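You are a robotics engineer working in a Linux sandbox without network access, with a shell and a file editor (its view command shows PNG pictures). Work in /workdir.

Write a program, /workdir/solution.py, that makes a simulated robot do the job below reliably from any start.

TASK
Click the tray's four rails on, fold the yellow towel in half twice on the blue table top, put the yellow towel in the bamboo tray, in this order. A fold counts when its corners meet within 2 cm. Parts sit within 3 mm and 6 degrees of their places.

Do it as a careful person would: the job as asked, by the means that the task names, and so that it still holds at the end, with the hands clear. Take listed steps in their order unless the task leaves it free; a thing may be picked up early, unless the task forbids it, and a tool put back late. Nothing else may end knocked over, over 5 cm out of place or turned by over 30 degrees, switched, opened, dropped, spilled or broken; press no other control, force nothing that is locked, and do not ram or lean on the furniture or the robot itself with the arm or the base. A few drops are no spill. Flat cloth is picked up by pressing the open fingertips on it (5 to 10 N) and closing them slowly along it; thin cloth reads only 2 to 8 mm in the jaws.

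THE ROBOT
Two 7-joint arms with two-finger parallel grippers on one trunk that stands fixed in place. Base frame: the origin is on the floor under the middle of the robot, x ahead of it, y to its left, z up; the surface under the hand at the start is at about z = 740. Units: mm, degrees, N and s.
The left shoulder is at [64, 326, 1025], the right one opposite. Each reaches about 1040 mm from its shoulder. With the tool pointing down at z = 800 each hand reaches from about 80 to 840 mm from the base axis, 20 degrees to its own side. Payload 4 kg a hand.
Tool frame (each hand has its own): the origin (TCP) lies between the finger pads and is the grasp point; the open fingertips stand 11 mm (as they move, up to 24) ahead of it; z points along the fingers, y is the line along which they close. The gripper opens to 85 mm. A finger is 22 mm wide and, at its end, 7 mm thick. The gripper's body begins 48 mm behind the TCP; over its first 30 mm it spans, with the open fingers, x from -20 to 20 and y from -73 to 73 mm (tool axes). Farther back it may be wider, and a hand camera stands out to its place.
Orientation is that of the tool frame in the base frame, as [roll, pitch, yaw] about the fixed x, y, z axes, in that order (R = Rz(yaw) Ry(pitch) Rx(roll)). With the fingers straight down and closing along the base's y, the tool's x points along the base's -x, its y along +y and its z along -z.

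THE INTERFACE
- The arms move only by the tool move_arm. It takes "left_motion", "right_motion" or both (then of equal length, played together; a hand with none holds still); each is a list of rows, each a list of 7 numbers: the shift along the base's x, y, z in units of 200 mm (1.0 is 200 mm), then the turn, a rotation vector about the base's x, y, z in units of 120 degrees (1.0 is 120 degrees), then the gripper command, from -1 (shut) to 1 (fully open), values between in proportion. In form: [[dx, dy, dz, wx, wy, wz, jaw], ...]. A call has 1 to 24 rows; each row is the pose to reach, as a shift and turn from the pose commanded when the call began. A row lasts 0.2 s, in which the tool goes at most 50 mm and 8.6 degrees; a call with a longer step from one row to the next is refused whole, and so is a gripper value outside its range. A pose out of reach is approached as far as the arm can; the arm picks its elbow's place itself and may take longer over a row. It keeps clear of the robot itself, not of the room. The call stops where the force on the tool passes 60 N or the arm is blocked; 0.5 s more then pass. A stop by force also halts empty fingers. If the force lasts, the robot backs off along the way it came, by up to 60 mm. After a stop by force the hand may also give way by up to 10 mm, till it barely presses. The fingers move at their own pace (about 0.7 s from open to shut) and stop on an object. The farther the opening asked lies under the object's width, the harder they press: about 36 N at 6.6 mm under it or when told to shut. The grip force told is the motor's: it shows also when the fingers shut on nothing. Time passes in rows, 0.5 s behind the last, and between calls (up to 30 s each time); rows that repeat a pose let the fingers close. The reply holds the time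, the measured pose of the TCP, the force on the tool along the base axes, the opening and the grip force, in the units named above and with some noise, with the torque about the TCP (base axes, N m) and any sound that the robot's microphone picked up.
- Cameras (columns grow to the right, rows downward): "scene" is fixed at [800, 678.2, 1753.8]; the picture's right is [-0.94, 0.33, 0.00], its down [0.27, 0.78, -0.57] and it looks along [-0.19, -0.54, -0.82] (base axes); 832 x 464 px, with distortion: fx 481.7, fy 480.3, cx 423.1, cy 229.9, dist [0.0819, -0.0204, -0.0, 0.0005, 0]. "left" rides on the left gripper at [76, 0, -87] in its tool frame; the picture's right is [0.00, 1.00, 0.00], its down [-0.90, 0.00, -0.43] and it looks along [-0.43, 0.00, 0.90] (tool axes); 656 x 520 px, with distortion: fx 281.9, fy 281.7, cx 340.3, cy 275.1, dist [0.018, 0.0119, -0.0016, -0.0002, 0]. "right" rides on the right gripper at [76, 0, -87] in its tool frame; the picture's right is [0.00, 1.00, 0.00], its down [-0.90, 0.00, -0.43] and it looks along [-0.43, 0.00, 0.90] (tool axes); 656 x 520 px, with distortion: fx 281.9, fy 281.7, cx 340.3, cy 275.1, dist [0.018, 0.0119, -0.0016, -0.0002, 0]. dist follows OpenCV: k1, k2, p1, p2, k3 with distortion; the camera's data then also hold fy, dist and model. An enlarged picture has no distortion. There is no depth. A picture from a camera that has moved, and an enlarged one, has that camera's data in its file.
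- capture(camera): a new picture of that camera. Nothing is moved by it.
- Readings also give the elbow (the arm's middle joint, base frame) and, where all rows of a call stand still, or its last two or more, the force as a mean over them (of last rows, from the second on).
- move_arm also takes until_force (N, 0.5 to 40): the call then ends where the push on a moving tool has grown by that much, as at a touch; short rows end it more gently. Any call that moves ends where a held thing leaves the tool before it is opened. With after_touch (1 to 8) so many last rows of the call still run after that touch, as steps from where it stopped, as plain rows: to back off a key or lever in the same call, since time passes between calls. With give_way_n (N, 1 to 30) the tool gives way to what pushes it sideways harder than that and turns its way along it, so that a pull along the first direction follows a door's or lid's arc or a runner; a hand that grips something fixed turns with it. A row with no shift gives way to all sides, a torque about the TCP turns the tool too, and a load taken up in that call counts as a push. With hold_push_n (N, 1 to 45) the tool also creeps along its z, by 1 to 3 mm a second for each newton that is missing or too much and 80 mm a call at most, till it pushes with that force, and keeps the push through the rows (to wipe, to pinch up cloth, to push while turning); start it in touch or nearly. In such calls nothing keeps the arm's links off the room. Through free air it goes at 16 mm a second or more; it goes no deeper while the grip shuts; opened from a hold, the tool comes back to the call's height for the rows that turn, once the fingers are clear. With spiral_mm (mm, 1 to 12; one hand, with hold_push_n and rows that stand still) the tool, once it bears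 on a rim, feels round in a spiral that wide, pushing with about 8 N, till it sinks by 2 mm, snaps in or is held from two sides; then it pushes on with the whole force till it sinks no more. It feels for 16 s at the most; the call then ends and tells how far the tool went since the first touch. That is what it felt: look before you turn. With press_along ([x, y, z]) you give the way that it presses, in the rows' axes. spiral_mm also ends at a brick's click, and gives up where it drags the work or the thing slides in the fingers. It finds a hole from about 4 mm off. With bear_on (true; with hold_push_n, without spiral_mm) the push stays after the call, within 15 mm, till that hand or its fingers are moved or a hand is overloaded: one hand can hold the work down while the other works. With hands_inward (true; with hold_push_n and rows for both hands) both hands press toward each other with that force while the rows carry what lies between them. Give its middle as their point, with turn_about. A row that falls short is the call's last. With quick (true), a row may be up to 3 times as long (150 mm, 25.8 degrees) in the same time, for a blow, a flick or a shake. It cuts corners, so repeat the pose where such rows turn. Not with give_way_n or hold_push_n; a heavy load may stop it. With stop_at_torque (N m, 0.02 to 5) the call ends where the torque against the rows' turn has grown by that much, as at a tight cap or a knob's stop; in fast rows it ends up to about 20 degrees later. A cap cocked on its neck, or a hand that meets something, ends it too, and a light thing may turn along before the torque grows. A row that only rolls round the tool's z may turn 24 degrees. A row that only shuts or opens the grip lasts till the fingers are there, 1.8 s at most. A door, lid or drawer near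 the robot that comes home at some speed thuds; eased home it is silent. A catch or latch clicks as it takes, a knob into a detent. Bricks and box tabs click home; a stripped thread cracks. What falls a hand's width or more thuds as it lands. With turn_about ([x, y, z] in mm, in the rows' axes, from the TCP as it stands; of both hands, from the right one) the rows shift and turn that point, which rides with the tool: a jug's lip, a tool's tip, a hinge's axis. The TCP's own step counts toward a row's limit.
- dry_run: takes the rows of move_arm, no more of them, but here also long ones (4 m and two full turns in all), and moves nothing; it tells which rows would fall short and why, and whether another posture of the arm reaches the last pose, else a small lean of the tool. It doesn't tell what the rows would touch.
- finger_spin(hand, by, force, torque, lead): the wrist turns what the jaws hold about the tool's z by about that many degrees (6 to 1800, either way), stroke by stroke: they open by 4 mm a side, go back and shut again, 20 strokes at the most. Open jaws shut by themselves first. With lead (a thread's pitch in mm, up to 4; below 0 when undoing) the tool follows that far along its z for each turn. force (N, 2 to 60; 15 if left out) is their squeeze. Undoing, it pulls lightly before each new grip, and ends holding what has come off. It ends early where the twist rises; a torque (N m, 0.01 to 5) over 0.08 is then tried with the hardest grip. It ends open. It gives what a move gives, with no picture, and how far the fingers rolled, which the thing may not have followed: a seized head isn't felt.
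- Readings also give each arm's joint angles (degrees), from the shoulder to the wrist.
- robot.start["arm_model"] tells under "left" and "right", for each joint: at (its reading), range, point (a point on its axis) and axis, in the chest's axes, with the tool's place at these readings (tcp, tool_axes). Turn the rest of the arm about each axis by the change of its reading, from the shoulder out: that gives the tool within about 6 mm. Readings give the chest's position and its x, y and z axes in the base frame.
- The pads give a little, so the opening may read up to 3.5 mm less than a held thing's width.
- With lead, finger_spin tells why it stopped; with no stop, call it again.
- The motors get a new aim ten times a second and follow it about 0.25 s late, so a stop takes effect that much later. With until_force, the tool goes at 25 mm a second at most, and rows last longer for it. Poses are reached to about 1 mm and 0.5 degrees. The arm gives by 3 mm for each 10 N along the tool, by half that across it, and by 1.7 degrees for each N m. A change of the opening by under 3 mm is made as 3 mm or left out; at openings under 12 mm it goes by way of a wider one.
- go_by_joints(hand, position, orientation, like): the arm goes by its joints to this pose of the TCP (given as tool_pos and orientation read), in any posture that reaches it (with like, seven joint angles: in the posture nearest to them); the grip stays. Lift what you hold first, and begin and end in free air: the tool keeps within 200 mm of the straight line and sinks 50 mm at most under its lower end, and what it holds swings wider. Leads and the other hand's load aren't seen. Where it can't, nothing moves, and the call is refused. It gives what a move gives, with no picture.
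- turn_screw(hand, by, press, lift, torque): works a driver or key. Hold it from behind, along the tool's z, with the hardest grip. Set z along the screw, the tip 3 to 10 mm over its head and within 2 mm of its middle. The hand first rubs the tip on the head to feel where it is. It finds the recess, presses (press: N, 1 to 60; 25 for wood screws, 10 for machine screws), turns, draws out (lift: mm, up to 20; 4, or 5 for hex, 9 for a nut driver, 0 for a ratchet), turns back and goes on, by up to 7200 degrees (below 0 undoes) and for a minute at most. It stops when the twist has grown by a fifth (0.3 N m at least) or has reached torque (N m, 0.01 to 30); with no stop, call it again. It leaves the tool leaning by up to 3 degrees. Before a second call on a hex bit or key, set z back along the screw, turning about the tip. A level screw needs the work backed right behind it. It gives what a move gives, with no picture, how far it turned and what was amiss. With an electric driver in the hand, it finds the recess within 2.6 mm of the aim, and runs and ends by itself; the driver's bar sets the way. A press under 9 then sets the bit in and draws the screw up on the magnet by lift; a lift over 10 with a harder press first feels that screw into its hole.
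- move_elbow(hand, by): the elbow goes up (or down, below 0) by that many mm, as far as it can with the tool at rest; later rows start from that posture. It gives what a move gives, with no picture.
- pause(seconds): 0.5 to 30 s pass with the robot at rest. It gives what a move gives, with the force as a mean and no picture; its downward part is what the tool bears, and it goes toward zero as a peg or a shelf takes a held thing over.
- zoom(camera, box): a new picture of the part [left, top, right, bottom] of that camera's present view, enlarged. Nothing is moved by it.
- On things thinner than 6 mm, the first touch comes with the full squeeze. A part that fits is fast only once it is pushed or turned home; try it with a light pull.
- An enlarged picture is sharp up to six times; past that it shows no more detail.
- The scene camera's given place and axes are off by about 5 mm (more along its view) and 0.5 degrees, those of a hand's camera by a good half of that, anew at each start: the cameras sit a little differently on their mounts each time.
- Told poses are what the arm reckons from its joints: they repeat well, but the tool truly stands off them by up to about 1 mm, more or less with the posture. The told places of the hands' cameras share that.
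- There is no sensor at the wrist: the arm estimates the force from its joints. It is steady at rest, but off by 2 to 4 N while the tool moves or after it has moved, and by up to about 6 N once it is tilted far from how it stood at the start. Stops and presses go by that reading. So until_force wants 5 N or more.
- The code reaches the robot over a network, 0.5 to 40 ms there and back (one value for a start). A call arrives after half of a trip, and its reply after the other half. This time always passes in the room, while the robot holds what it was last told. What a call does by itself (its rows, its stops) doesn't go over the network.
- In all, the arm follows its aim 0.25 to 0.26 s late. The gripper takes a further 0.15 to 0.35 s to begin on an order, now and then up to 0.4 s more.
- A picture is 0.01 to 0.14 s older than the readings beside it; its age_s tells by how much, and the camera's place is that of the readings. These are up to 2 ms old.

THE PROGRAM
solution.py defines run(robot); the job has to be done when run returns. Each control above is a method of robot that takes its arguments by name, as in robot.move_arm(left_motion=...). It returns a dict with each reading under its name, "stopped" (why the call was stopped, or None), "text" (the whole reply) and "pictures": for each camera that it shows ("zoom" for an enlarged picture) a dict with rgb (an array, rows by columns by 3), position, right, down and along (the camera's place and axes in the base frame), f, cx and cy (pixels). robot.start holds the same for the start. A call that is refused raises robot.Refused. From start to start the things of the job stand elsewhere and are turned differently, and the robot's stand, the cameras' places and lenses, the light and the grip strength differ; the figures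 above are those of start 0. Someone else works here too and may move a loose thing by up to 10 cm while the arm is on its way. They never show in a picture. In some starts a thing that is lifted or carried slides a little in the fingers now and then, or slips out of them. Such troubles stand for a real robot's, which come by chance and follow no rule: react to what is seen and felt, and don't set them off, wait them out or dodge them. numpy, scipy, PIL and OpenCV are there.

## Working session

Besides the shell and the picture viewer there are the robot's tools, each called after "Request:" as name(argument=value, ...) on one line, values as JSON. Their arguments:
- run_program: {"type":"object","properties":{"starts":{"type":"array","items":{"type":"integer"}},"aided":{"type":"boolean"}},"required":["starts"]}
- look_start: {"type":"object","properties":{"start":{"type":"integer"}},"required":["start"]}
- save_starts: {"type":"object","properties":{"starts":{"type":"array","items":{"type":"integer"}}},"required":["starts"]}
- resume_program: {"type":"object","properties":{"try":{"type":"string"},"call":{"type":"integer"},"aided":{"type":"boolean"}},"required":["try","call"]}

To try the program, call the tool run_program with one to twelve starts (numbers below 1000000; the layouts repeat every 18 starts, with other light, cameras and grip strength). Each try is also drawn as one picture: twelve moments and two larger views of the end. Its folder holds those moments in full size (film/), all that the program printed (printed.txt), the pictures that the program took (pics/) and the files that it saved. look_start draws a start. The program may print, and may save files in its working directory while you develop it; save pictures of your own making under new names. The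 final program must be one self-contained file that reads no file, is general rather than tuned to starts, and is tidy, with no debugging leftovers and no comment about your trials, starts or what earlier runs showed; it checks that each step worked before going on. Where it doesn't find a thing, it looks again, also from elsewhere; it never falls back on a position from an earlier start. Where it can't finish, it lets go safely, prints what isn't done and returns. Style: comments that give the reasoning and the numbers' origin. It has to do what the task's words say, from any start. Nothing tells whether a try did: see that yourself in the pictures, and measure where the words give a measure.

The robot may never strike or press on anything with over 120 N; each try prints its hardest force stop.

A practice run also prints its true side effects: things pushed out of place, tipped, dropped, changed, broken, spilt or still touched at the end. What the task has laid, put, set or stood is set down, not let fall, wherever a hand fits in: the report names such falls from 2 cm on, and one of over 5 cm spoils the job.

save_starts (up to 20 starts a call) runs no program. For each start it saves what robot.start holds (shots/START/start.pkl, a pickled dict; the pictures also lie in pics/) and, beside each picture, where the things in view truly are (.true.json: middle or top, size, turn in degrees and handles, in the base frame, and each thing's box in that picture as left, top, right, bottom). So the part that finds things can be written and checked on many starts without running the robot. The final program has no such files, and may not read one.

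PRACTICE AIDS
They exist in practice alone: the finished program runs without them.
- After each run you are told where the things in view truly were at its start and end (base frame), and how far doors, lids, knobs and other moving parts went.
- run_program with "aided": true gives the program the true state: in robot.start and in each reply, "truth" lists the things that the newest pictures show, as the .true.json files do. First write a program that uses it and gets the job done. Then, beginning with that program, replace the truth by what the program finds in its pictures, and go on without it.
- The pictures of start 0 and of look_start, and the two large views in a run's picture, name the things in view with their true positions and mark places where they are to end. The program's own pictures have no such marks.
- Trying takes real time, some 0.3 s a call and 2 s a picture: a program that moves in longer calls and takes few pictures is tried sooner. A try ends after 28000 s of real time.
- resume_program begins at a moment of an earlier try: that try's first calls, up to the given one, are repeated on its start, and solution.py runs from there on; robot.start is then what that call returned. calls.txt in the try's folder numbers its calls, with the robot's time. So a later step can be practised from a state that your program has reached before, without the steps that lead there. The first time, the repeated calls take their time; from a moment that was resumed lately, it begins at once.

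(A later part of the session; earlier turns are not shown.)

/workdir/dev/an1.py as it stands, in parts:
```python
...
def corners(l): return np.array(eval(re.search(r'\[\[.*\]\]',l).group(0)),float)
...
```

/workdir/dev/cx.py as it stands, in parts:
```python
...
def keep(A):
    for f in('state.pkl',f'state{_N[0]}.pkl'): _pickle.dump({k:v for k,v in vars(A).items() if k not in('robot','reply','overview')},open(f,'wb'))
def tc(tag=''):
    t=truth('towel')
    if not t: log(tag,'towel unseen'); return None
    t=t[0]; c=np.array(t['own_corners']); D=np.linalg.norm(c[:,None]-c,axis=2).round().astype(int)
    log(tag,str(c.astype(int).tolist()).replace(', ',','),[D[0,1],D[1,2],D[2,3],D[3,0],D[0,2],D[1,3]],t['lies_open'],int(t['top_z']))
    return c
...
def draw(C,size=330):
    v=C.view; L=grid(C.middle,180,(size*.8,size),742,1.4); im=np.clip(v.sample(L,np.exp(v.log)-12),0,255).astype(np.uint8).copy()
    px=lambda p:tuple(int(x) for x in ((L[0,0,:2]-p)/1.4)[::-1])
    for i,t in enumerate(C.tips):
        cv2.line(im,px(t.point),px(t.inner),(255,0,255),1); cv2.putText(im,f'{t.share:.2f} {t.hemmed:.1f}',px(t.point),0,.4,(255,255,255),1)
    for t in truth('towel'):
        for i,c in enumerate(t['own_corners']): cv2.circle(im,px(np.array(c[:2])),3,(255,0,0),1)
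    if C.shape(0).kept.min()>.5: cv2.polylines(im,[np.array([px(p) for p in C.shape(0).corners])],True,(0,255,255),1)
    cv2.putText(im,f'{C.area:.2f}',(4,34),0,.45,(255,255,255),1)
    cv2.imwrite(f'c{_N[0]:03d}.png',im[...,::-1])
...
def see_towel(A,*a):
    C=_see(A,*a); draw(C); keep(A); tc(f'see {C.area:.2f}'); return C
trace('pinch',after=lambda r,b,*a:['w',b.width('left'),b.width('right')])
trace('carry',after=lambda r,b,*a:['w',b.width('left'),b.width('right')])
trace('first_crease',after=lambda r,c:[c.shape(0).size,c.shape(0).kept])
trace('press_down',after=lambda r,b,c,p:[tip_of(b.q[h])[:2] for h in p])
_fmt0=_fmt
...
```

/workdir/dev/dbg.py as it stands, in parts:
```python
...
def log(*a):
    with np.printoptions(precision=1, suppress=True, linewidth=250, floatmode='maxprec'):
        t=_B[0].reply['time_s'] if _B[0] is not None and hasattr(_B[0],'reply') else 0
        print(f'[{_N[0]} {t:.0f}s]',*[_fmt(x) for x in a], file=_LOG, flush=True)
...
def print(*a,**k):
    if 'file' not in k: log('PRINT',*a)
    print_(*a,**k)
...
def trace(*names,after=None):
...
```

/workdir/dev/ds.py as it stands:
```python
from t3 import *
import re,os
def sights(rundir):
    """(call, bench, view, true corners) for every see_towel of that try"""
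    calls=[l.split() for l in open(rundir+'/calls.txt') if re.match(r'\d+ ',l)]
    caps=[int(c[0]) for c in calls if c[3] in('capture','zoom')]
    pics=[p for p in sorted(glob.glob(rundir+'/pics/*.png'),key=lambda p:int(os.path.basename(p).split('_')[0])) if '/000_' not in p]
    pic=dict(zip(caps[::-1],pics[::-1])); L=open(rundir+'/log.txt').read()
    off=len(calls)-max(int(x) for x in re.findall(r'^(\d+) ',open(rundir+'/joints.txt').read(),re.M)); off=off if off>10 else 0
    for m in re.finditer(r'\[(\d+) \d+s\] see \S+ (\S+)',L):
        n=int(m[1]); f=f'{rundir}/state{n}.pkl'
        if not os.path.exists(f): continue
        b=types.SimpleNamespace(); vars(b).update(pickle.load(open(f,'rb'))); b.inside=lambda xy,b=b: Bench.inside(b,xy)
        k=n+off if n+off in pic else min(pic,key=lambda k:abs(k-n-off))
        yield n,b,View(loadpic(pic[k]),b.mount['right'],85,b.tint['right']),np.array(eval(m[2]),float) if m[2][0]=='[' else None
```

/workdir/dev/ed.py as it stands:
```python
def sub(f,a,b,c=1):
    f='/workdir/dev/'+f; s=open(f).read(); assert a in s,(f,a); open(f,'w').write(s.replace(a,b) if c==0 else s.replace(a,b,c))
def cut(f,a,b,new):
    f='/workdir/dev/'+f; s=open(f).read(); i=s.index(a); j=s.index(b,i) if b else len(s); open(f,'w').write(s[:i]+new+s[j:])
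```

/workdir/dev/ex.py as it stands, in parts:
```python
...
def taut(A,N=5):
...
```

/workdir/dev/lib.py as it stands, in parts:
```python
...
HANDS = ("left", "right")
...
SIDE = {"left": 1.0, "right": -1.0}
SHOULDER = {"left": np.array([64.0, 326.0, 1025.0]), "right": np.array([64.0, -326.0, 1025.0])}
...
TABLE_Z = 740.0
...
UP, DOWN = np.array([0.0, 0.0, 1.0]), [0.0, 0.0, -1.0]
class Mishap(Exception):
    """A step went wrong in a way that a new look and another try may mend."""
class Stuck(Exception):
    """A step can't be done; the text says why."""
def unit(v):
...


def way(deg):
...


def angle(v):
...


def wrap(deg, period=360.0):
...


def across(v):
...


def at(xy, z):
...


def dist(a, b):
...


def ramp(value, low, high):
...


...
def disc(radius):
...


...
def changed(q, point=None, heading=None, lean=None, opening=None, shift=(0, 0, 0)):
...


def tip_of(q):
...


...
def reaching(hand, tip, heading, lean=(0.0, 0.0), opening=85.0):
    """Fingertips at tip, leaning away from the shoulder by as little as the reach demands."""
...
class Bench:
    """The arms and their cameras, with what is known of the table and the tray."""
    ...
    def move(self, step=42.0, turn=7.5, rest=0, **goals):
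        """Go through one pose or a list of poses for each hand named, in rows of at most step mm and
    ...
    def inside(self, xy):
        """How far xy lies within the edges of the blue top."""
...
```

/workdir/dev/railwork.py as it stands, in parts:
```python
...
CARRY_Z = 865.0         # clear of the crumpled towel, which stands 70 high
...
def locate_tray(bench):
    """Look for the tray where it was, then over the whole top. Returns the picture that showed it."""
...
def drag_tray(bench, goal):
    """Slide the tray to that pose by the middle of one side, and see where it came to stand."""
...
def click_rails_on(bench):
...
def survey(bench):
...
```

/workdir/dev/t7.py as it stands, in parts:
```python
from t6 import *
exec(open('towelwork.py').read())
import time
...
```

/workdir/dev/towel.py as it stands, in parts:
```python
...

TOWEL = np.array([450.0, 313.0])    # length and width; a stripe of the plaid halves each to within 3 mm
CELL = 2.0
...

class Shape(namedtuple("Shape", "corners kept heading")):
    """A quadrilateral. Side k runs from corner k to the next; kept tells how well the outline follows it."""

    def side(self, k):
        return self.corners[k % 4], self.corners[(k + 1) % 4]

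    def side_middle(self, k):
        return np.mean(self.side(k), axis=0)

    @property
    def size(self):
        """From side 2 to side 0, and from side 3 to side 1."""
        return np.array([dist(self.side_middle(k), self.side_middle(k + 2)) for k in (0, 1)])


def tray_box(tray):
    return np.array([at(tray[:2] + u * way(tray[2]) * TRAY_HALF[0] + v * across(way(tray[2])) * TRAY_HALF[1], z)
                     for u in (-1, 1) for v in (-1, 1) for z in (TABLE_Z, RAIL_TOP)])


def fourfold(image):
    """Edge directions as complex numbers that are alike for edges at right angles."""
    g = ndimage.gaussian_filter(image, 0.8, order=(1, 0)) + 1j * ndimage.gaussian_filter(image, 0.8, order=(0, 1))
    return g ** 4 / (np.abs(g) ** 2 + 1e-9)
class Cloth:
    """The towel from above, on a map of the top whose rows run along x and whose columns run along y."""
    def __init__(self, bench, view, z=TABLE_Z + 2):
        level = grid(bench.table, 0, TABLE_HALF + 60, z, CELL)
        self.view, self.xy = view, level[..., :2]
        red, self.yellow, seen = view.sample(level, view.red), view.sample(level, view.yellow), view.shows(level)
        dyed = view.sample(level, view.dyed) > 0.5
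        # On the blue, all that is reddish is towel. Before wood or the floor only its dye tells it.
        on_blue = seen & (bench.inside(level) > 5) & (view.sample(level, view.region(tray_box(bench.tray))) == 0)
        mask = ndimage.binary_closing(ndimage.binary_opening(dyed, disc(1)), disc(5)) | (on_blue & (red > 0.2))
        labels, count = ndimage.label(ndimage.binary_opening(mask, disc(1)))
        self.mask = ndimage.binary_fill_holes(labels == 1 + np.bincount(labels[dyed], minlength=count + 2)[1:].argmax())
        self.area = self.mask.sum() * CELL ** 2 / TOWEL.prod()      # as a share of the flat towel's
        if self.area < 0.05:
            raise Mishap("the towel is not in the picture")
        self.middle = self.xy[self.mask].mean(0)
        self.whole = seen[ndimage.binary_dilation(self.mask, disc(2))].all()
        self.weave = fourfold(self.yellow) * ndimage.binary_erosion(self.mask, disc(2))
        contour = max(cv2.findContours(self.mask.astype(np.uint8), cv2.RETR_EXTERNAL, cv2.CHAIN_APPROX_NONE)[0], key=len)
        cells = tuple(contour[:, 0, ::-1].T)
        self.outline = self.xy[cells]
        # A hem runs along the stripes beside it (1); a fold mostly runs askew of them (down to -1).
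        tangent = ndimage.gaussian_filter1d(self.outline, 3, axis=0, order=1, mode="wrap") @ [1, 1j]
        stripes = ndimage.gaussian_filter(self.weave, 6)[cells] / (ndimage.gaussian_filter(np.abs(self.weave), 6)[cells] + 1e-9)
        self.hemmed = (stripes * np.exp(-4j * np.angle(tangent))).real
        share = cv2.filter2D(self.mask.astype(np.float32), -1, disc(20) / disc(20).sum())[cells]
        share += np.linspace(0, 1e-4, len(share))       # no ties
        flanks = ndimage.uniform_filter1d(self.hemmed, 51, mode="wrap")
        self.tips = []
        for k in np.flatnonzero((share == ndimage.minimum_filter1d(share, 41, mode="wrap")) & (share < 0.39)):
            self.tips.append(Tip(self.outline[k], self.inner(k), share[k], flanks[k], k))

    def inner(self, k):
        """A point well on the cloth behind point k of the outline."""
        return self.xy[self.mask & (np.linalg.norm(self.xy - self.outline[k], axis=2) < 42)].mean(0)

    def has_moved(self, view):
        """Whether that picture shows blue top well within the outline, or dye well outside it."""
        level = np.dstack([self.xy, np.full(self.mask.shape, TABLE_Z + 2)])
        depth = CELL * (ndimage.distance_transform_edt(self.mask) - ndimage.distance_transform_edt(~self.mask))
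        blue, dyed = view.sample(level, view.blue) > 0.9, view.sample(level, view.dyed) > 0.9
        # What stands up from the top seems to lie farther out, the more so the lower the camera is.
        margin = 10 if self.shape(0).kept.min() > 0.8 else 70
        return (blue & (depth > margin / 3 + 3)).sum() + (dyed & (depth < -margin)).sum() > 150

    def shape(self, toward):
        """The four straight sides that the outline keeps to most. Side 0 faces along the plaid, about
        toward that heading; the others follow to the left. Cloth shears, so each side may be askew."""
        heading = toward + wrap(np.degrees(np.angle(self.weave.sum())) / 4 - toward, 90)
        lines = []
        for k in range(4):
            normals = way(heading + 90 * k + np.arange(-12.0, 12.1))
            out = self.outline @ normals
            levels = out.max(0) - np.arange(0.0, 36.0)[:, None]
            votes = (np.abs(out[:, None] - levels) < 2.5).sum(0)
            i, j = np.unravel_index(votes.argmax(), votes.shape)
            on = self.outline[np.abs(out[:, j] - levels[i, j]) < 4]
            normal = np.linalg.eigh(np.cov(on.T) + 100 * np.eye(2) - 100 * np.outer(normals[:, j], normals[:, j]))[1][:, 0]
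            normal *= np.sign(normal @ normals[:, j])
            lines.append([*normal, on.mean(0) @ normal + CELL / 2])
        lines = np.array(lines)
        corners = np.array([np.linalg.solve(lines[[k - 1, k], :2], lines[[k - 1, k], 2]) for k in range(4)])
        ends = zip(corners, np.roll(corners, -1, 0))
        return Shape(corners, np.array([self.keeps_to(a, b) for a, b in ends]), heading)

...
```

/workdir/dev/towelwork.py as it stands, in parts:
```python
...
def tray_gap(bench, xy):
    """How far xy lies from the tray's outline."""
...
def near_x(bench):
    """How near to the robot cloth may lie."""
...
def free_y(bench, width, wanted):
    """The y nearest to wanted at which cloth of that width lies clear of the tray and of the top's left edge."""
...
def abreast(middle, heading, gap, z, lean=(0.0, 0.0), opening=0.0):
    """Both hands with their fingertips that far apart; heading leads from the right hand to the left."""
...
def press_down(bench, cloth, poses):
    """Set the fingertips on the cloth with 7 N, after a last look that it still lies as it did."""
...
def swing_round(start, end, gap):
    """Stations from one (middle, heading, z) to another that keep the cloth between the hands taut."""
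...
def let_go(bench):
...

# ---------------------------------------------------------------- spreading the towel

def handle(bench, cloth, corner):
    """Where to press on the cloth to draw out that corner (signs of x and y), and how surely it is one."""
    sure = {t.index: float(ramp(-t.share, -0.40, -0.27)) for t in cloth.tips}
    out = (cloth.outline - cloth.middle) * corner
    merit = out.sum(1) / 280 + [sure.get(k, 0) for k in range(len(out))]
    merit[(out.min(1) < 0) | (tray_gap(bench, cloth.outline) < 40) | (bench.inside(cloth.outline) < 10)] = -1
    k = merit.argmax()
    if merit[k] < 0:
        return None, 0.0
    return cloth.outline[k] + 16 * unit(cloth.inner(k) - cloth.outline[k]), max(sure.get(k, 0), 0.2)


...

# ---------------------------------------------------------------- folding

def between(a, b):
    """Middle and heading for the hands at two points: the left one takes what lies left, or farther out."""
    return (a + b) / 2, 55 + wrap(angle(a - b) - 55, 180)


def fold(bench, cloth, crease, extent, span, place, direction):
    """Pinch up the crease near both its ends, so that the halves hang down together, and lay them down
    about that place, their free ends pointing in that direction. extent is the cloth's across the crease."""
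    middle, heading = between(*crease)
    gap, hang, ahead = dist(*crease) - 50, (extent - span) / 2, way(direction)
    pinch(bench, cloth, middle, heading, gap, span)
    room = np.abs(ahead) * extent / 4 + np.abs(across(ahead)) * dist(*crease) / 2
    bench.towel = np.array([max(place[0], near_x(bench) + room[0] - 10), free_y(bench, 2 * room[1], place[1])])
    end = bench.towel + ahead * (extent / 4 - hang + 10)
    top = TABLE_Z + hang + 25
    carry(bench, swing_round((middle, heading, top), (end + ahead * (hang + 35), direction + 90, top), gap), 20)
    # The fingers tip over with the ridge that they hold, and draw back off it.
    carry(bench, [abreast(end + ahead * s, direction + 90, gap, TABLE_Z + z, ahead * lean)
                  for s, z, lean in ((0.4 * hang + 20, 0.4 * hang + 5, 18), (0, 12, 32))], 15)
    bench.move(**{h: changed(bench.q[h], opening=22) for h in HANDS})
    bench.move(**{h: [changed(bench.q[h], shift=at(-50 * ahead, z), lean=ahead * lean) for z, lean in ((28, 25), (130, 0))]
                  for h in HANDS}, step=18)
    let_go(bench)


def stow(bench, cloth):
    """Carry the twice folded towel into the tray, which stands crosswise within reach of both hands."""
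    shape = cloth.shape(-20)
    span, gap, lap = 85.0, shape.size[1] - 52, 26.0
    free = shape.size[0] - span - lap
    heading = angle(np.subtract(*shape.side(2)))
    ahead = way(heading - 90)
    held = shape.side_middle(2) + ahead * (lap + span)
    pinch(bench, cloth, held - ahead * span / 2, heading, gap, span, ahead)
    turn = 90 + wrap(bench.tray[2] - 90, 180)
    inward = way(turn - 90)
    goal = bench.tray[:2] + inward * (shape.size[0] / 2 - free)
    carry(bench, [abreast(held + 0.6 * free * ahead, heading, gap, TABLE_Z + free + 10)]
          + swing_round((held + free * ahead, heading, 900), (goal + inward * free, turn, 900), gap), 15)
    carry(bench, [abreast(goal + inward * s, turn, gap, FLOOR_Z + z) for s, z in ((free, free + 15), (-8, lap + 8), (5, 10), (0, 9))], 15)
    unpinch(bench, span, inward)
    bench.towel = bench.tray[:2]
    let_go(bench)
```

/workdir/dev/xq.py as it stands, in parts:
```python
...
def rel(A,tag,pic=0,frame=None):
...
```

View /workdir/pics/m.png

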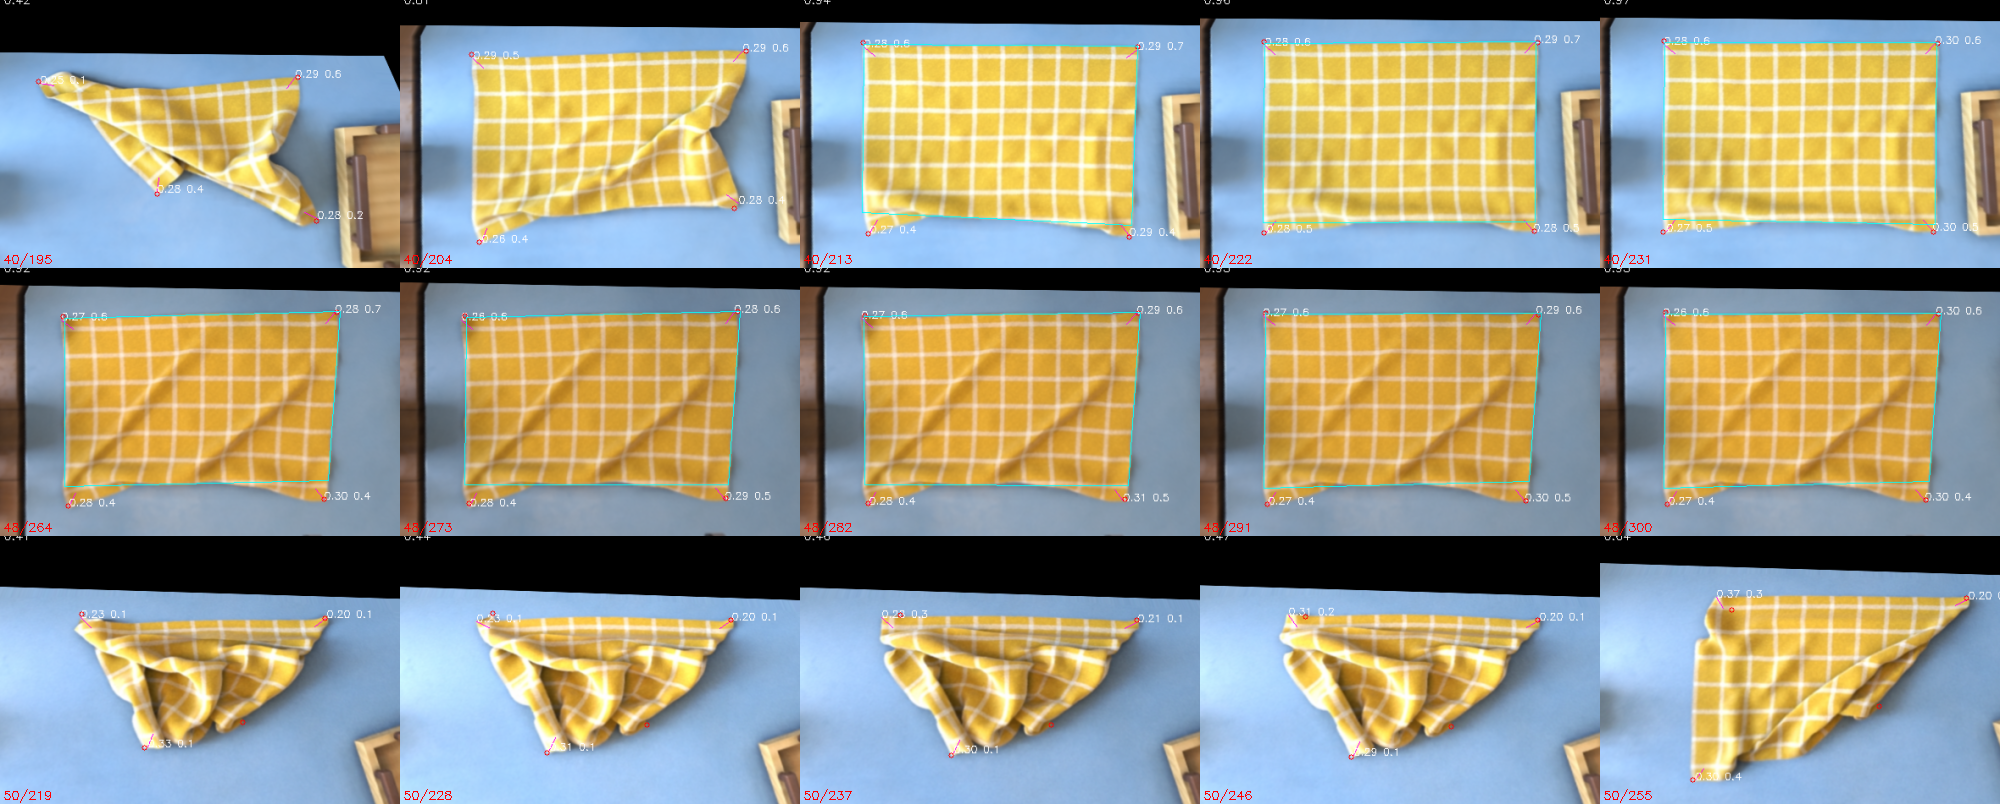

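```bash
cd /workdir/dev; cp towel.py old/towel2.py; cp towelwork.py old/towelwork2.py; python3 - <<'E'
exec(open('ed.py').read())
# ---- towel.py
cut('towel.py','TOWEL = np.array','class Shape','''TOWEL = np.array([450.0, 313.0])    # length and width, measured flat
CELL = 2.0


''')
sub('towel.py','''class Shape(namedtuple("Shape", "corners kept heading")):
    """A quadrilateral. Side k runs from corner k to the next; kept tells how well the outline follows it."""''','''class Shape(namedtuple("Shape", "corners faults")):
    """A quadrilateral. Side k runs from corner k to the next; its fault is how far the outline strays from it."""''')
sub('towel.py','''        return np.array([dist(self.side_middle(k), self.side_middle(k + 2)) for k in (0, 1)])
''','''        return np.array([dist(self.side_middle(k), self.side_middle(k + 2)) for k in (0, 1)])

    @property
    def lengths(self):
        return np.array([dist(*self.side(k)) for k in range(4)])

    @property
    def skew(self):
        """The difference of the diagonals."""
        return abs(dist(*self.corners[::2]) - dist(*self.corners[1::2]))
''')
cut('towel.py','        # A hem runs along','    def inner','''        # The share of a disc round a point of the outline that is cloth: a quarter at a corner, half on a hem.
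        share = cv2.filter2D(self.mask.astype(np.float32), -1, disc(20) / disc(20).sum())[cells]
        share += np.linspace(0, 1e-4, len(share))       # no ties
        self.pointed = ramp(-share, -0.40, -0.27) * (share == ndimage.minimum_filter1d(share, 41, mode="wrap"))

''')
sub('towel.py','margin = 10 if self.shape(0).kept.min() > 0.8 else 70','margin = 10 if self.shape(0).faults.max() < 8 and self.area > 0.4 else 70')
s=open('towel.py').read(); i=s.index('        ends = zip(corners')
s=s[:i]+'''        gaps = [np.linalg.norm(np.linspace(a, b, 60)[:, None] - self.outline, axis=2).min(1).max()
                for a, b in zip(corners, np.roll(corners, -1, 0))]
        return Shape(corners, np.maximum(gaps, (self.outline @ lines[:, :2].T - lines[:, 2]).max(0)))
'''
open('towel.py','w').write(s)
# ---- towelwork.py
cut('towelwork.py','def handle(','# ---------------------------------------------------------------- folding','''def between(a, b):
    """Middle and heading for the hands at two points: the left one takes what lies left, or farther out."""
    return (a + b) / 2, 55 + wrap(angle(a - b) - 55, 180)


def slide(bench, cloth, tracks):
    """Press shut fingertips on the cloth and slide them along one or two tracks of equal length.
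    A pinch near a corner would curl it for good; a fingertip just slips once the cloth is taut."""
    if len(tracks) == 2:
        heading = between(tracks[0][0], tracks[1][0])[1]
        tracks = dict(zip(HANDS, sorted(tracks, key=lambda t: -t[0] @ way(heading))))
        # Side by side the hands need 150 mm; for less they lean apart.
        lean = max(0.0, 150 - dist(tracks["left"][0], tracks["right"][0])) / 4 * way(heading)
    else:
        heading, lean = 90.0, np.zeros(2)
        tracks = {min(HANDS, key=lambda h: dist(SHOULDER[h][:2], np.mean(tracks[0], axis=0))): tracks[0]}

    def fingertip(hand, xy, z):
        return reaching(hand, at(xy, z), heading - 90, -SIDE[hand] * lean, 0)

    press_down(bench, cloth, {h: fingertip(h, t[0], TABLE_Z + 8) for h, t in tracks.items()})
    bench.move(**{h: [fingertip(h, xy, tip_of(bench.q[h])[2]) for xy in t[1:]] for h, t in tracks.items()},
               step=12, hold_push_n=7, press_along=DOWN)
    bench.move(**{h: fingertip(h, tip_of(bench.q[h]), CARRY_Z) for h in tracks})
    bench.move(**{h: changed(bench.q[h], opening=85) for h in tracks})


def handle(bench, cloth, corner):
    """Where to press on the cloth to draw out that corner (signs of x and y), and how surely it is one."""
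    out = (cloth.outline - cloth.middle) * corner
    merit = out.sum(1) / 280 + cloth.pointed
    merit[(out.min(1) < 0) | (tray_gap(bench, cloth.outline) < 40) | (bench.inside(cloth.outline) < 10)] = -1
    k = merit.argmax()
    return cloth.outline[k] + 16 * unit(cloth.inner(k) - cloth.outline[k]), max(cloth.pointed[k], 0.3) * (merit[k] > 0)


def draw_out(bench, cloth, size, drawn):
    """Slide the two corners that gain most by it to where the flat towel has them. drawn counts, for each
    corner, how much it has been drawn lately: one that did not follow must not be tried for ever."""
    half = size / 2
    centre = np.array([near_x(bench) + half[0], free_y(bench, size[1], 80)])
    starts, sure = map(np.array, zip(*(handle(bench, cloth, corner) for corner in CORNERS)))
    goals = centre + CORNERS * (half - 12)
    best = (0.0, None, None)
    for picks in ([0, 1], [1, 2], [2, 3], [3, 0], [0, 2], [1, 3], [0], [1], [2], [3]):
        if sure[picks].min() == 0 or (len(picks) == 2 and dist(*starts[picks]) < 70):
            continue
        # Cloth can't be pushed. So the hands part first, and then go on only along the line between them.
        shift = np.zeros(2)
        for k in picks:
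            shift = np.where((starts[k] - goals[k] - shift) * CORNERS[k] > 0, starts[k] - goals[k], shift)
        ends = goals[picks] + shift * (CORNERS[picks].sum(0) != 0)
        gain = sure[picks] ** 2 / (1 + drawn[picks]) @ np.minimum(np.linalg.norm(ends - starts[picks], axis=1) + 5, 120)
        # A pull along a diagonal shears the weave.
        gain *= 0.6 if picks in ([0, 2], [1, 3]) else 1
        if gain > best[0]:
            best = (gain, picks, [[starts[k], goals[k] + shift, end] for k, end in zip(picks, ends)])
    if best[1] is None:
        raise Mishap("no corner of the towel can be reached")
    slide(bench, cloth, best[2])
    drawn /= 2
    drawn[best[1]] += 1
    bench.towel = (centre + cloth.middle) / 2


def unroll(bench, cloth, shape, k):
    """Slide that side of the cloth inward: a flap folded under it clings to the table and rolls out."""
    a, b = shape.side(k)
    inward, along = unit(shape.side_middle(k + 2) - shape.side_middle(k)), unit(b - a)
    # The flaps that are left at this stage are up to 50 mm deep, and take twice that to roll out.
    slide(bench, cloth, [[(a + b) / 2 + s * along + depth * inward for depth in (70, 190)] for s in (-110, 110)])


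def spread(bench):
    """Work the towel until it lies flat and square within reach: a fold is only as true as that."""
    drawn, unrolled, before = np.zeros(4), np.zeros(4), 0.0
    for stroke in range(24):
        cloth = see_towel(bench)
        shape = cloth.shape(0)
        size = TOWEL if shape.size[0] > 380 else TOWEL[::-1]
        short = np.tile(size[::-1], 2) - shape.lengths
        # A flat towel measures within 7 mm in every way; a stubborn one is allowed more by and by.
        allowed = 8 + max(stroke - 9, 0)
        tucked = shape.faults.max() > allowed or short.max() > allowed + 2
        if not tucked and shape.skew < allowed + 3 and shape.corners[:, 0].min() < near_x(bench) + 15:
            return cloth, shape
        try:
            if tucked and 0.8 < cloth.area < before + 0.08:
                k = np.argmax(shape.faults + np.maximum(np.roll(short, 1), np.roll(short, -1)) / 2 - 15 * unrolled)
                unroll(bench, cloth, shape, k)
                unrolled[k] += 1
                drawn[:], before = 0, 0.0
            else:
                draw_out(bench, cloth, size, drawn)
                before = cloth.area
        except Mishap as mishap:
            print("Trying again, because", mishap)
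            let_go(bench)
    raise Stuck("the towel would not lie flat")


''')
cut('towelwork.py','# ---------------------------------------------------------------- folding','def stow(','''# ---------------------------------------------------------------- folding

def fold(bench, cloth, shape, place, direction, inset, span=66.0):
    """Pinch up the line that halves the cloth's length near both its ends, so that the halves hang down
    together, and lay them down about that place, their free ends pointing in that direction."""
    k = shape.size.argmin()
    width, length = np.sort(shape.size)
    middle, heading = between(shape.side_middle(k), shape.side_middle(k + 2))
    gap, hang, ahead = width - 2 * inset, (length - span) / 2, way(direction)
    pinch(bench, cloth, middle, heading, gap, span)
    room = np.abs(ahead) * (length / 4 + 25) + np.abs(across(ahead)) * width / 2
    bench.towel = np.array([max(place[0], near_x(bench) + room[0] - 10), free_y(bench, 2 * room[1], place[1])]) - 25 * ahead
    end = bench.towel + ahead * (length / 4 - hang + 10)
    top = TABLE_Z + hang + 45
    carry(bench, [abreast(middle, heading, gap, top)], 20)
    carry(bench, swing_round((middle, heading, top), (end + ahead * (hang + 85), direction + 90, top - 15), gap), 20)
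    # The hems touch down at a flat angle, so that they trail instead of stubbing. In the end the
    # fingers tip over with the ridge that they hold, and draw back off it.
    carry(bench, [abreast(end + ahead * s, direction + 90, gap, TABLE_Z + z, ahead * lean)
                  for s, z, lean in ((hang + 10, hang - 5, 0), (0.4 * hang + 5, 0.4 * hang + 5, 18), (0, 12, 32))], 15)
    bench.move(**{h: changed(bench.q[h], opening=22) for h in HANDS})
    bench.move(**{h: [changed(bench.q[h], shift=at(-50 * ahead, z), lean=ahead * lean) for z, lean in ((28, 25), (130, 0))]
                  for h in HANDS}, step=18)
    let_go(bench)


''')
sub('towelwork.py','# ---------------------------------------------------------------- spreading the towel\n','# ---------------------------------------------------------------- spreading the towel\n\nCORNERS = np.array([(1, -1), (1, 1), (-1, 1), (-1, -1)])      # by the signs of x and y\n\n')
sub('cx.py','''    for i,t in enumerate(C.tips):
        cv2.line(im,px(t.point),px(t.inner),(255,0,255),1); cv2.putText(im,f'{t.share:.2f} {t.hemmed:.1f}',px(t.point),0,.4,(255,255,255),1)
''','''    for k in np.flatnonzero(C.pointed): cv2.putText(im,f'{C.pointed[k]:.1f}',px(C.outline[k]),0,.4,(255,255,255),1)
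''')
sub('cx.py','if C.shape(0).kept.min()>.5:','if C.shape(0).faults.max()<30:')
sub('cx.py',"""trace('carry',after=lambda r,b,*a:['w',b.width('left'),b.width('right')])
trace('first_crease',after=lambda r,c:[c.shape(0).size,c.shape(0).kept])
""","""trace('unroll',after=lambda r,b,c,s,k:['side',k,s.faults,s.lengths])
""")
sub('cx.py',"trace('pinch',after=lambda r,b,*a:['w',b.width('left'),b.width('right')])\n","")
E
cat > x5.py <<'E'
def towel_stage(A):
    C,S=spread(A); log('SPREAD',S.lengths,S.faults,S.skew)
    fold(A,C,S,(600,80),-40,30)
    C=see_towel(A,360); S=C.shape(-40); log('FOLD1',S.lengths,S.faults,S.skew)
    fold(A,C,S,(630,150),-20,38)
    C=see_towel(A,300); S=C.shape(-20); log('FOLD2',S.lengths,S.faults,S.skew)
    locate_tray(A)
    if A.tray_home is None: A.tray_home=A.tray.copy()
    drag_tray(A,np.array([max(near_x(A)+100,480),-190,A.tray[2]+wrap(90-A.tray[2],180)]))
    C=see_towel(A,300)
    stow(A,C)
    C=see_towel(A,300); S=C.shape(0); log('STOWED',S.lengths,S.faults,S.corners.mean(0),A.tray)
    drag_tray(A,A.tray_home); tc('END')
_carry=carry
def carry(b,st,step=22.):
    _carry(b,st,step); rel(b,'  carried')
_pinch=pinch
def pinch(b,*a):
    _pinch(b,*a); rel(b,'  pinched')
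E
cat > m3.py <<'E'
def run(robot):
    A = Bench(robot)
    try:
        survey(A)
        click_rails_on(A)
        log('RAILS DONE'); keep(A)
        towel_stage(A)
    except Exception as e:
        log('FAILED',_tb.format_exc()[-400:])
E
cat > t9.py <<'E'
from ds import *
exec(open('towelwork.py').read())
np.set_printoptions(precision=0,suppress=True,linewidth=200)
def slide(b,c,tr): print('   ',[np.array(t).round().astype(int).tolist() for t in tr])
for d in sorted(glob.glob('/workdir/runs/044_*')):
    for i,(n,b,v,c) in enumerate(sights(d)):
        if i>1: break
        C=Cloth(b,v); print(d[-2:],n,f'{C.area:.2f}',np.array([handle(b,C,k)[1] for k in CORNERS])*10,end=''); draw_out(b,C,TOWEL[::-1],np.array([i,i,0,0.]))
E
python3 t9.py; ./b.sh cx.py xq.py x5.py m3.py
```

```text
36 174 0.23 [10. 10.  5.  3.]    [[[683, 168], [691, 417], [691, 417]], [[544, 132], [402, 417], [402, 417]]]
36 186 0.44 [10. 10. 10.  8.]    [[[512, 190], [402, 416], [402, 416]], [[554, 73], [402, -10], [402, -10]]]
38 159 0.22 [10. 10.  5.  5.]    [[[739, -179], [755, -179], [755, -133]], [[755, -19], [755, 247], [755, 293]]]
38 169 0.48 [10. 10. 10.  7.]    [[[553, 76], [402, 293], [402, 293]], [[592, -56], [402, -133], [402, -133]]]
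39 145 0.23 [10. 10.  6.  3.]    [[[666, -160], [691, -160], [691, -133]], [[633, 18], [691, 266], [691, 293]]]
39 156 0.50 [10. 10. 10.  7.]    [[[466, 84], [402, 293], [402, 293]], [[507, -53], [402, -133], [402, -133]]]
40 165 0.21 [ 3. 10.  6.  3.]    [[[679, 21], [691, 322], [691, 322]], [[545, 42], [402, 322], [402, 322]]]
40 177 0.30 [3. 9. 4. 8.]    [[[560, 145], [691, 322], [691, 322]], [[502, 63], [402, 322], [402, 322]]]
41 190 0.25 [ 3. 10.  6.  5.]    [[[594, 71], [691, 293], [691, 293]], [[453, 49], [402, 293], [402, 293]]]
41 200 0.43 [10. 10.  8. 10.]    [[[510, 111], [402, 293], [402, 293]], [[420, -76], [402, -133], [402, -133]]]
42 162 0.23 [10. 10.  5.  3.]    [[[666, -61], [691, -61], [691, -54]], [[633, 118], [691, 365], [691, 372]]]
42 172 0.48 [10. 10. 10.  8.]    [[[476, 155], [402, 369], [402, 369]], [[508, 32], [402, -57], [402, -57]]]
46 131 0.23 [10. 10.  7.  3.]    [[[591, -77], [691, -133], [691, -133]], [[611, 91], [691, 293], [691, 293]]]
46 141 0.55 [ 9. 10.  9.  7.]    [[[480, 129], [402, 293], [402, 293]], [[464, -15], [402, -133], [402, -133]]]
47 133 0.22 [10. 10.  5.  3.]    [[[643, -209], [691, -209], [691, -151]], [[637, -26], [691, 217], [691, 275]]]
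47 144 0.54 [ 9. 10. 10.  6.]    [[[488, 78], [402, 275], [402, 275]], [[514, -88], [402, -151], [402, -151]]]
48 233 0.22 [10. 10.  8.  3.]    [[[713, -11], [713, 293], [691, 293]], [[575, -13], [424, 293], [402, 293]]]
48 246 0.34 [10. 10. 10.  7.]    [[[540, 15], [402, 293], [402, 293]], [[548, -95], [402, -133], [402, -133]]]
50 191 0.21 [10. 10.  9.  3.]    [[[774, 24], [774, -110], [774, -110]], [[732, 168], [774, 316], [774, 316]]]
50 201 0.37 [10. 10.  4.  3.]    [[[767, 289], [767, 315], [691, 315]], [[592, 154], [478, 315], [402, 315]]]
51 145 0.23 [10. 10.  5.  3.]    [[[566, -62], [691, -80], [691, -80]], [[533, 114], [691, 346], [691, 346]]]
51 156 0.58 [10. 10.  8.  7.]    [[[457, 160], [402, 344], [402, 344]], [[441, 13], [402, -82], [402, -82]]]
52 152 0.25 [ 4. 10.  8.  3.]    [[[813, 79], [813, 356], [728, 356]], [[662, 79], [524, 356], [439, 356]]]
52 162 0.46 [10. 10. 10.  6.]    [[[624, 125], [439, 355], [439, 355]], [[656, 1], [439, -71], [439, -71]]]
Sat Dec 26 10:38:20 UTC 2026
```

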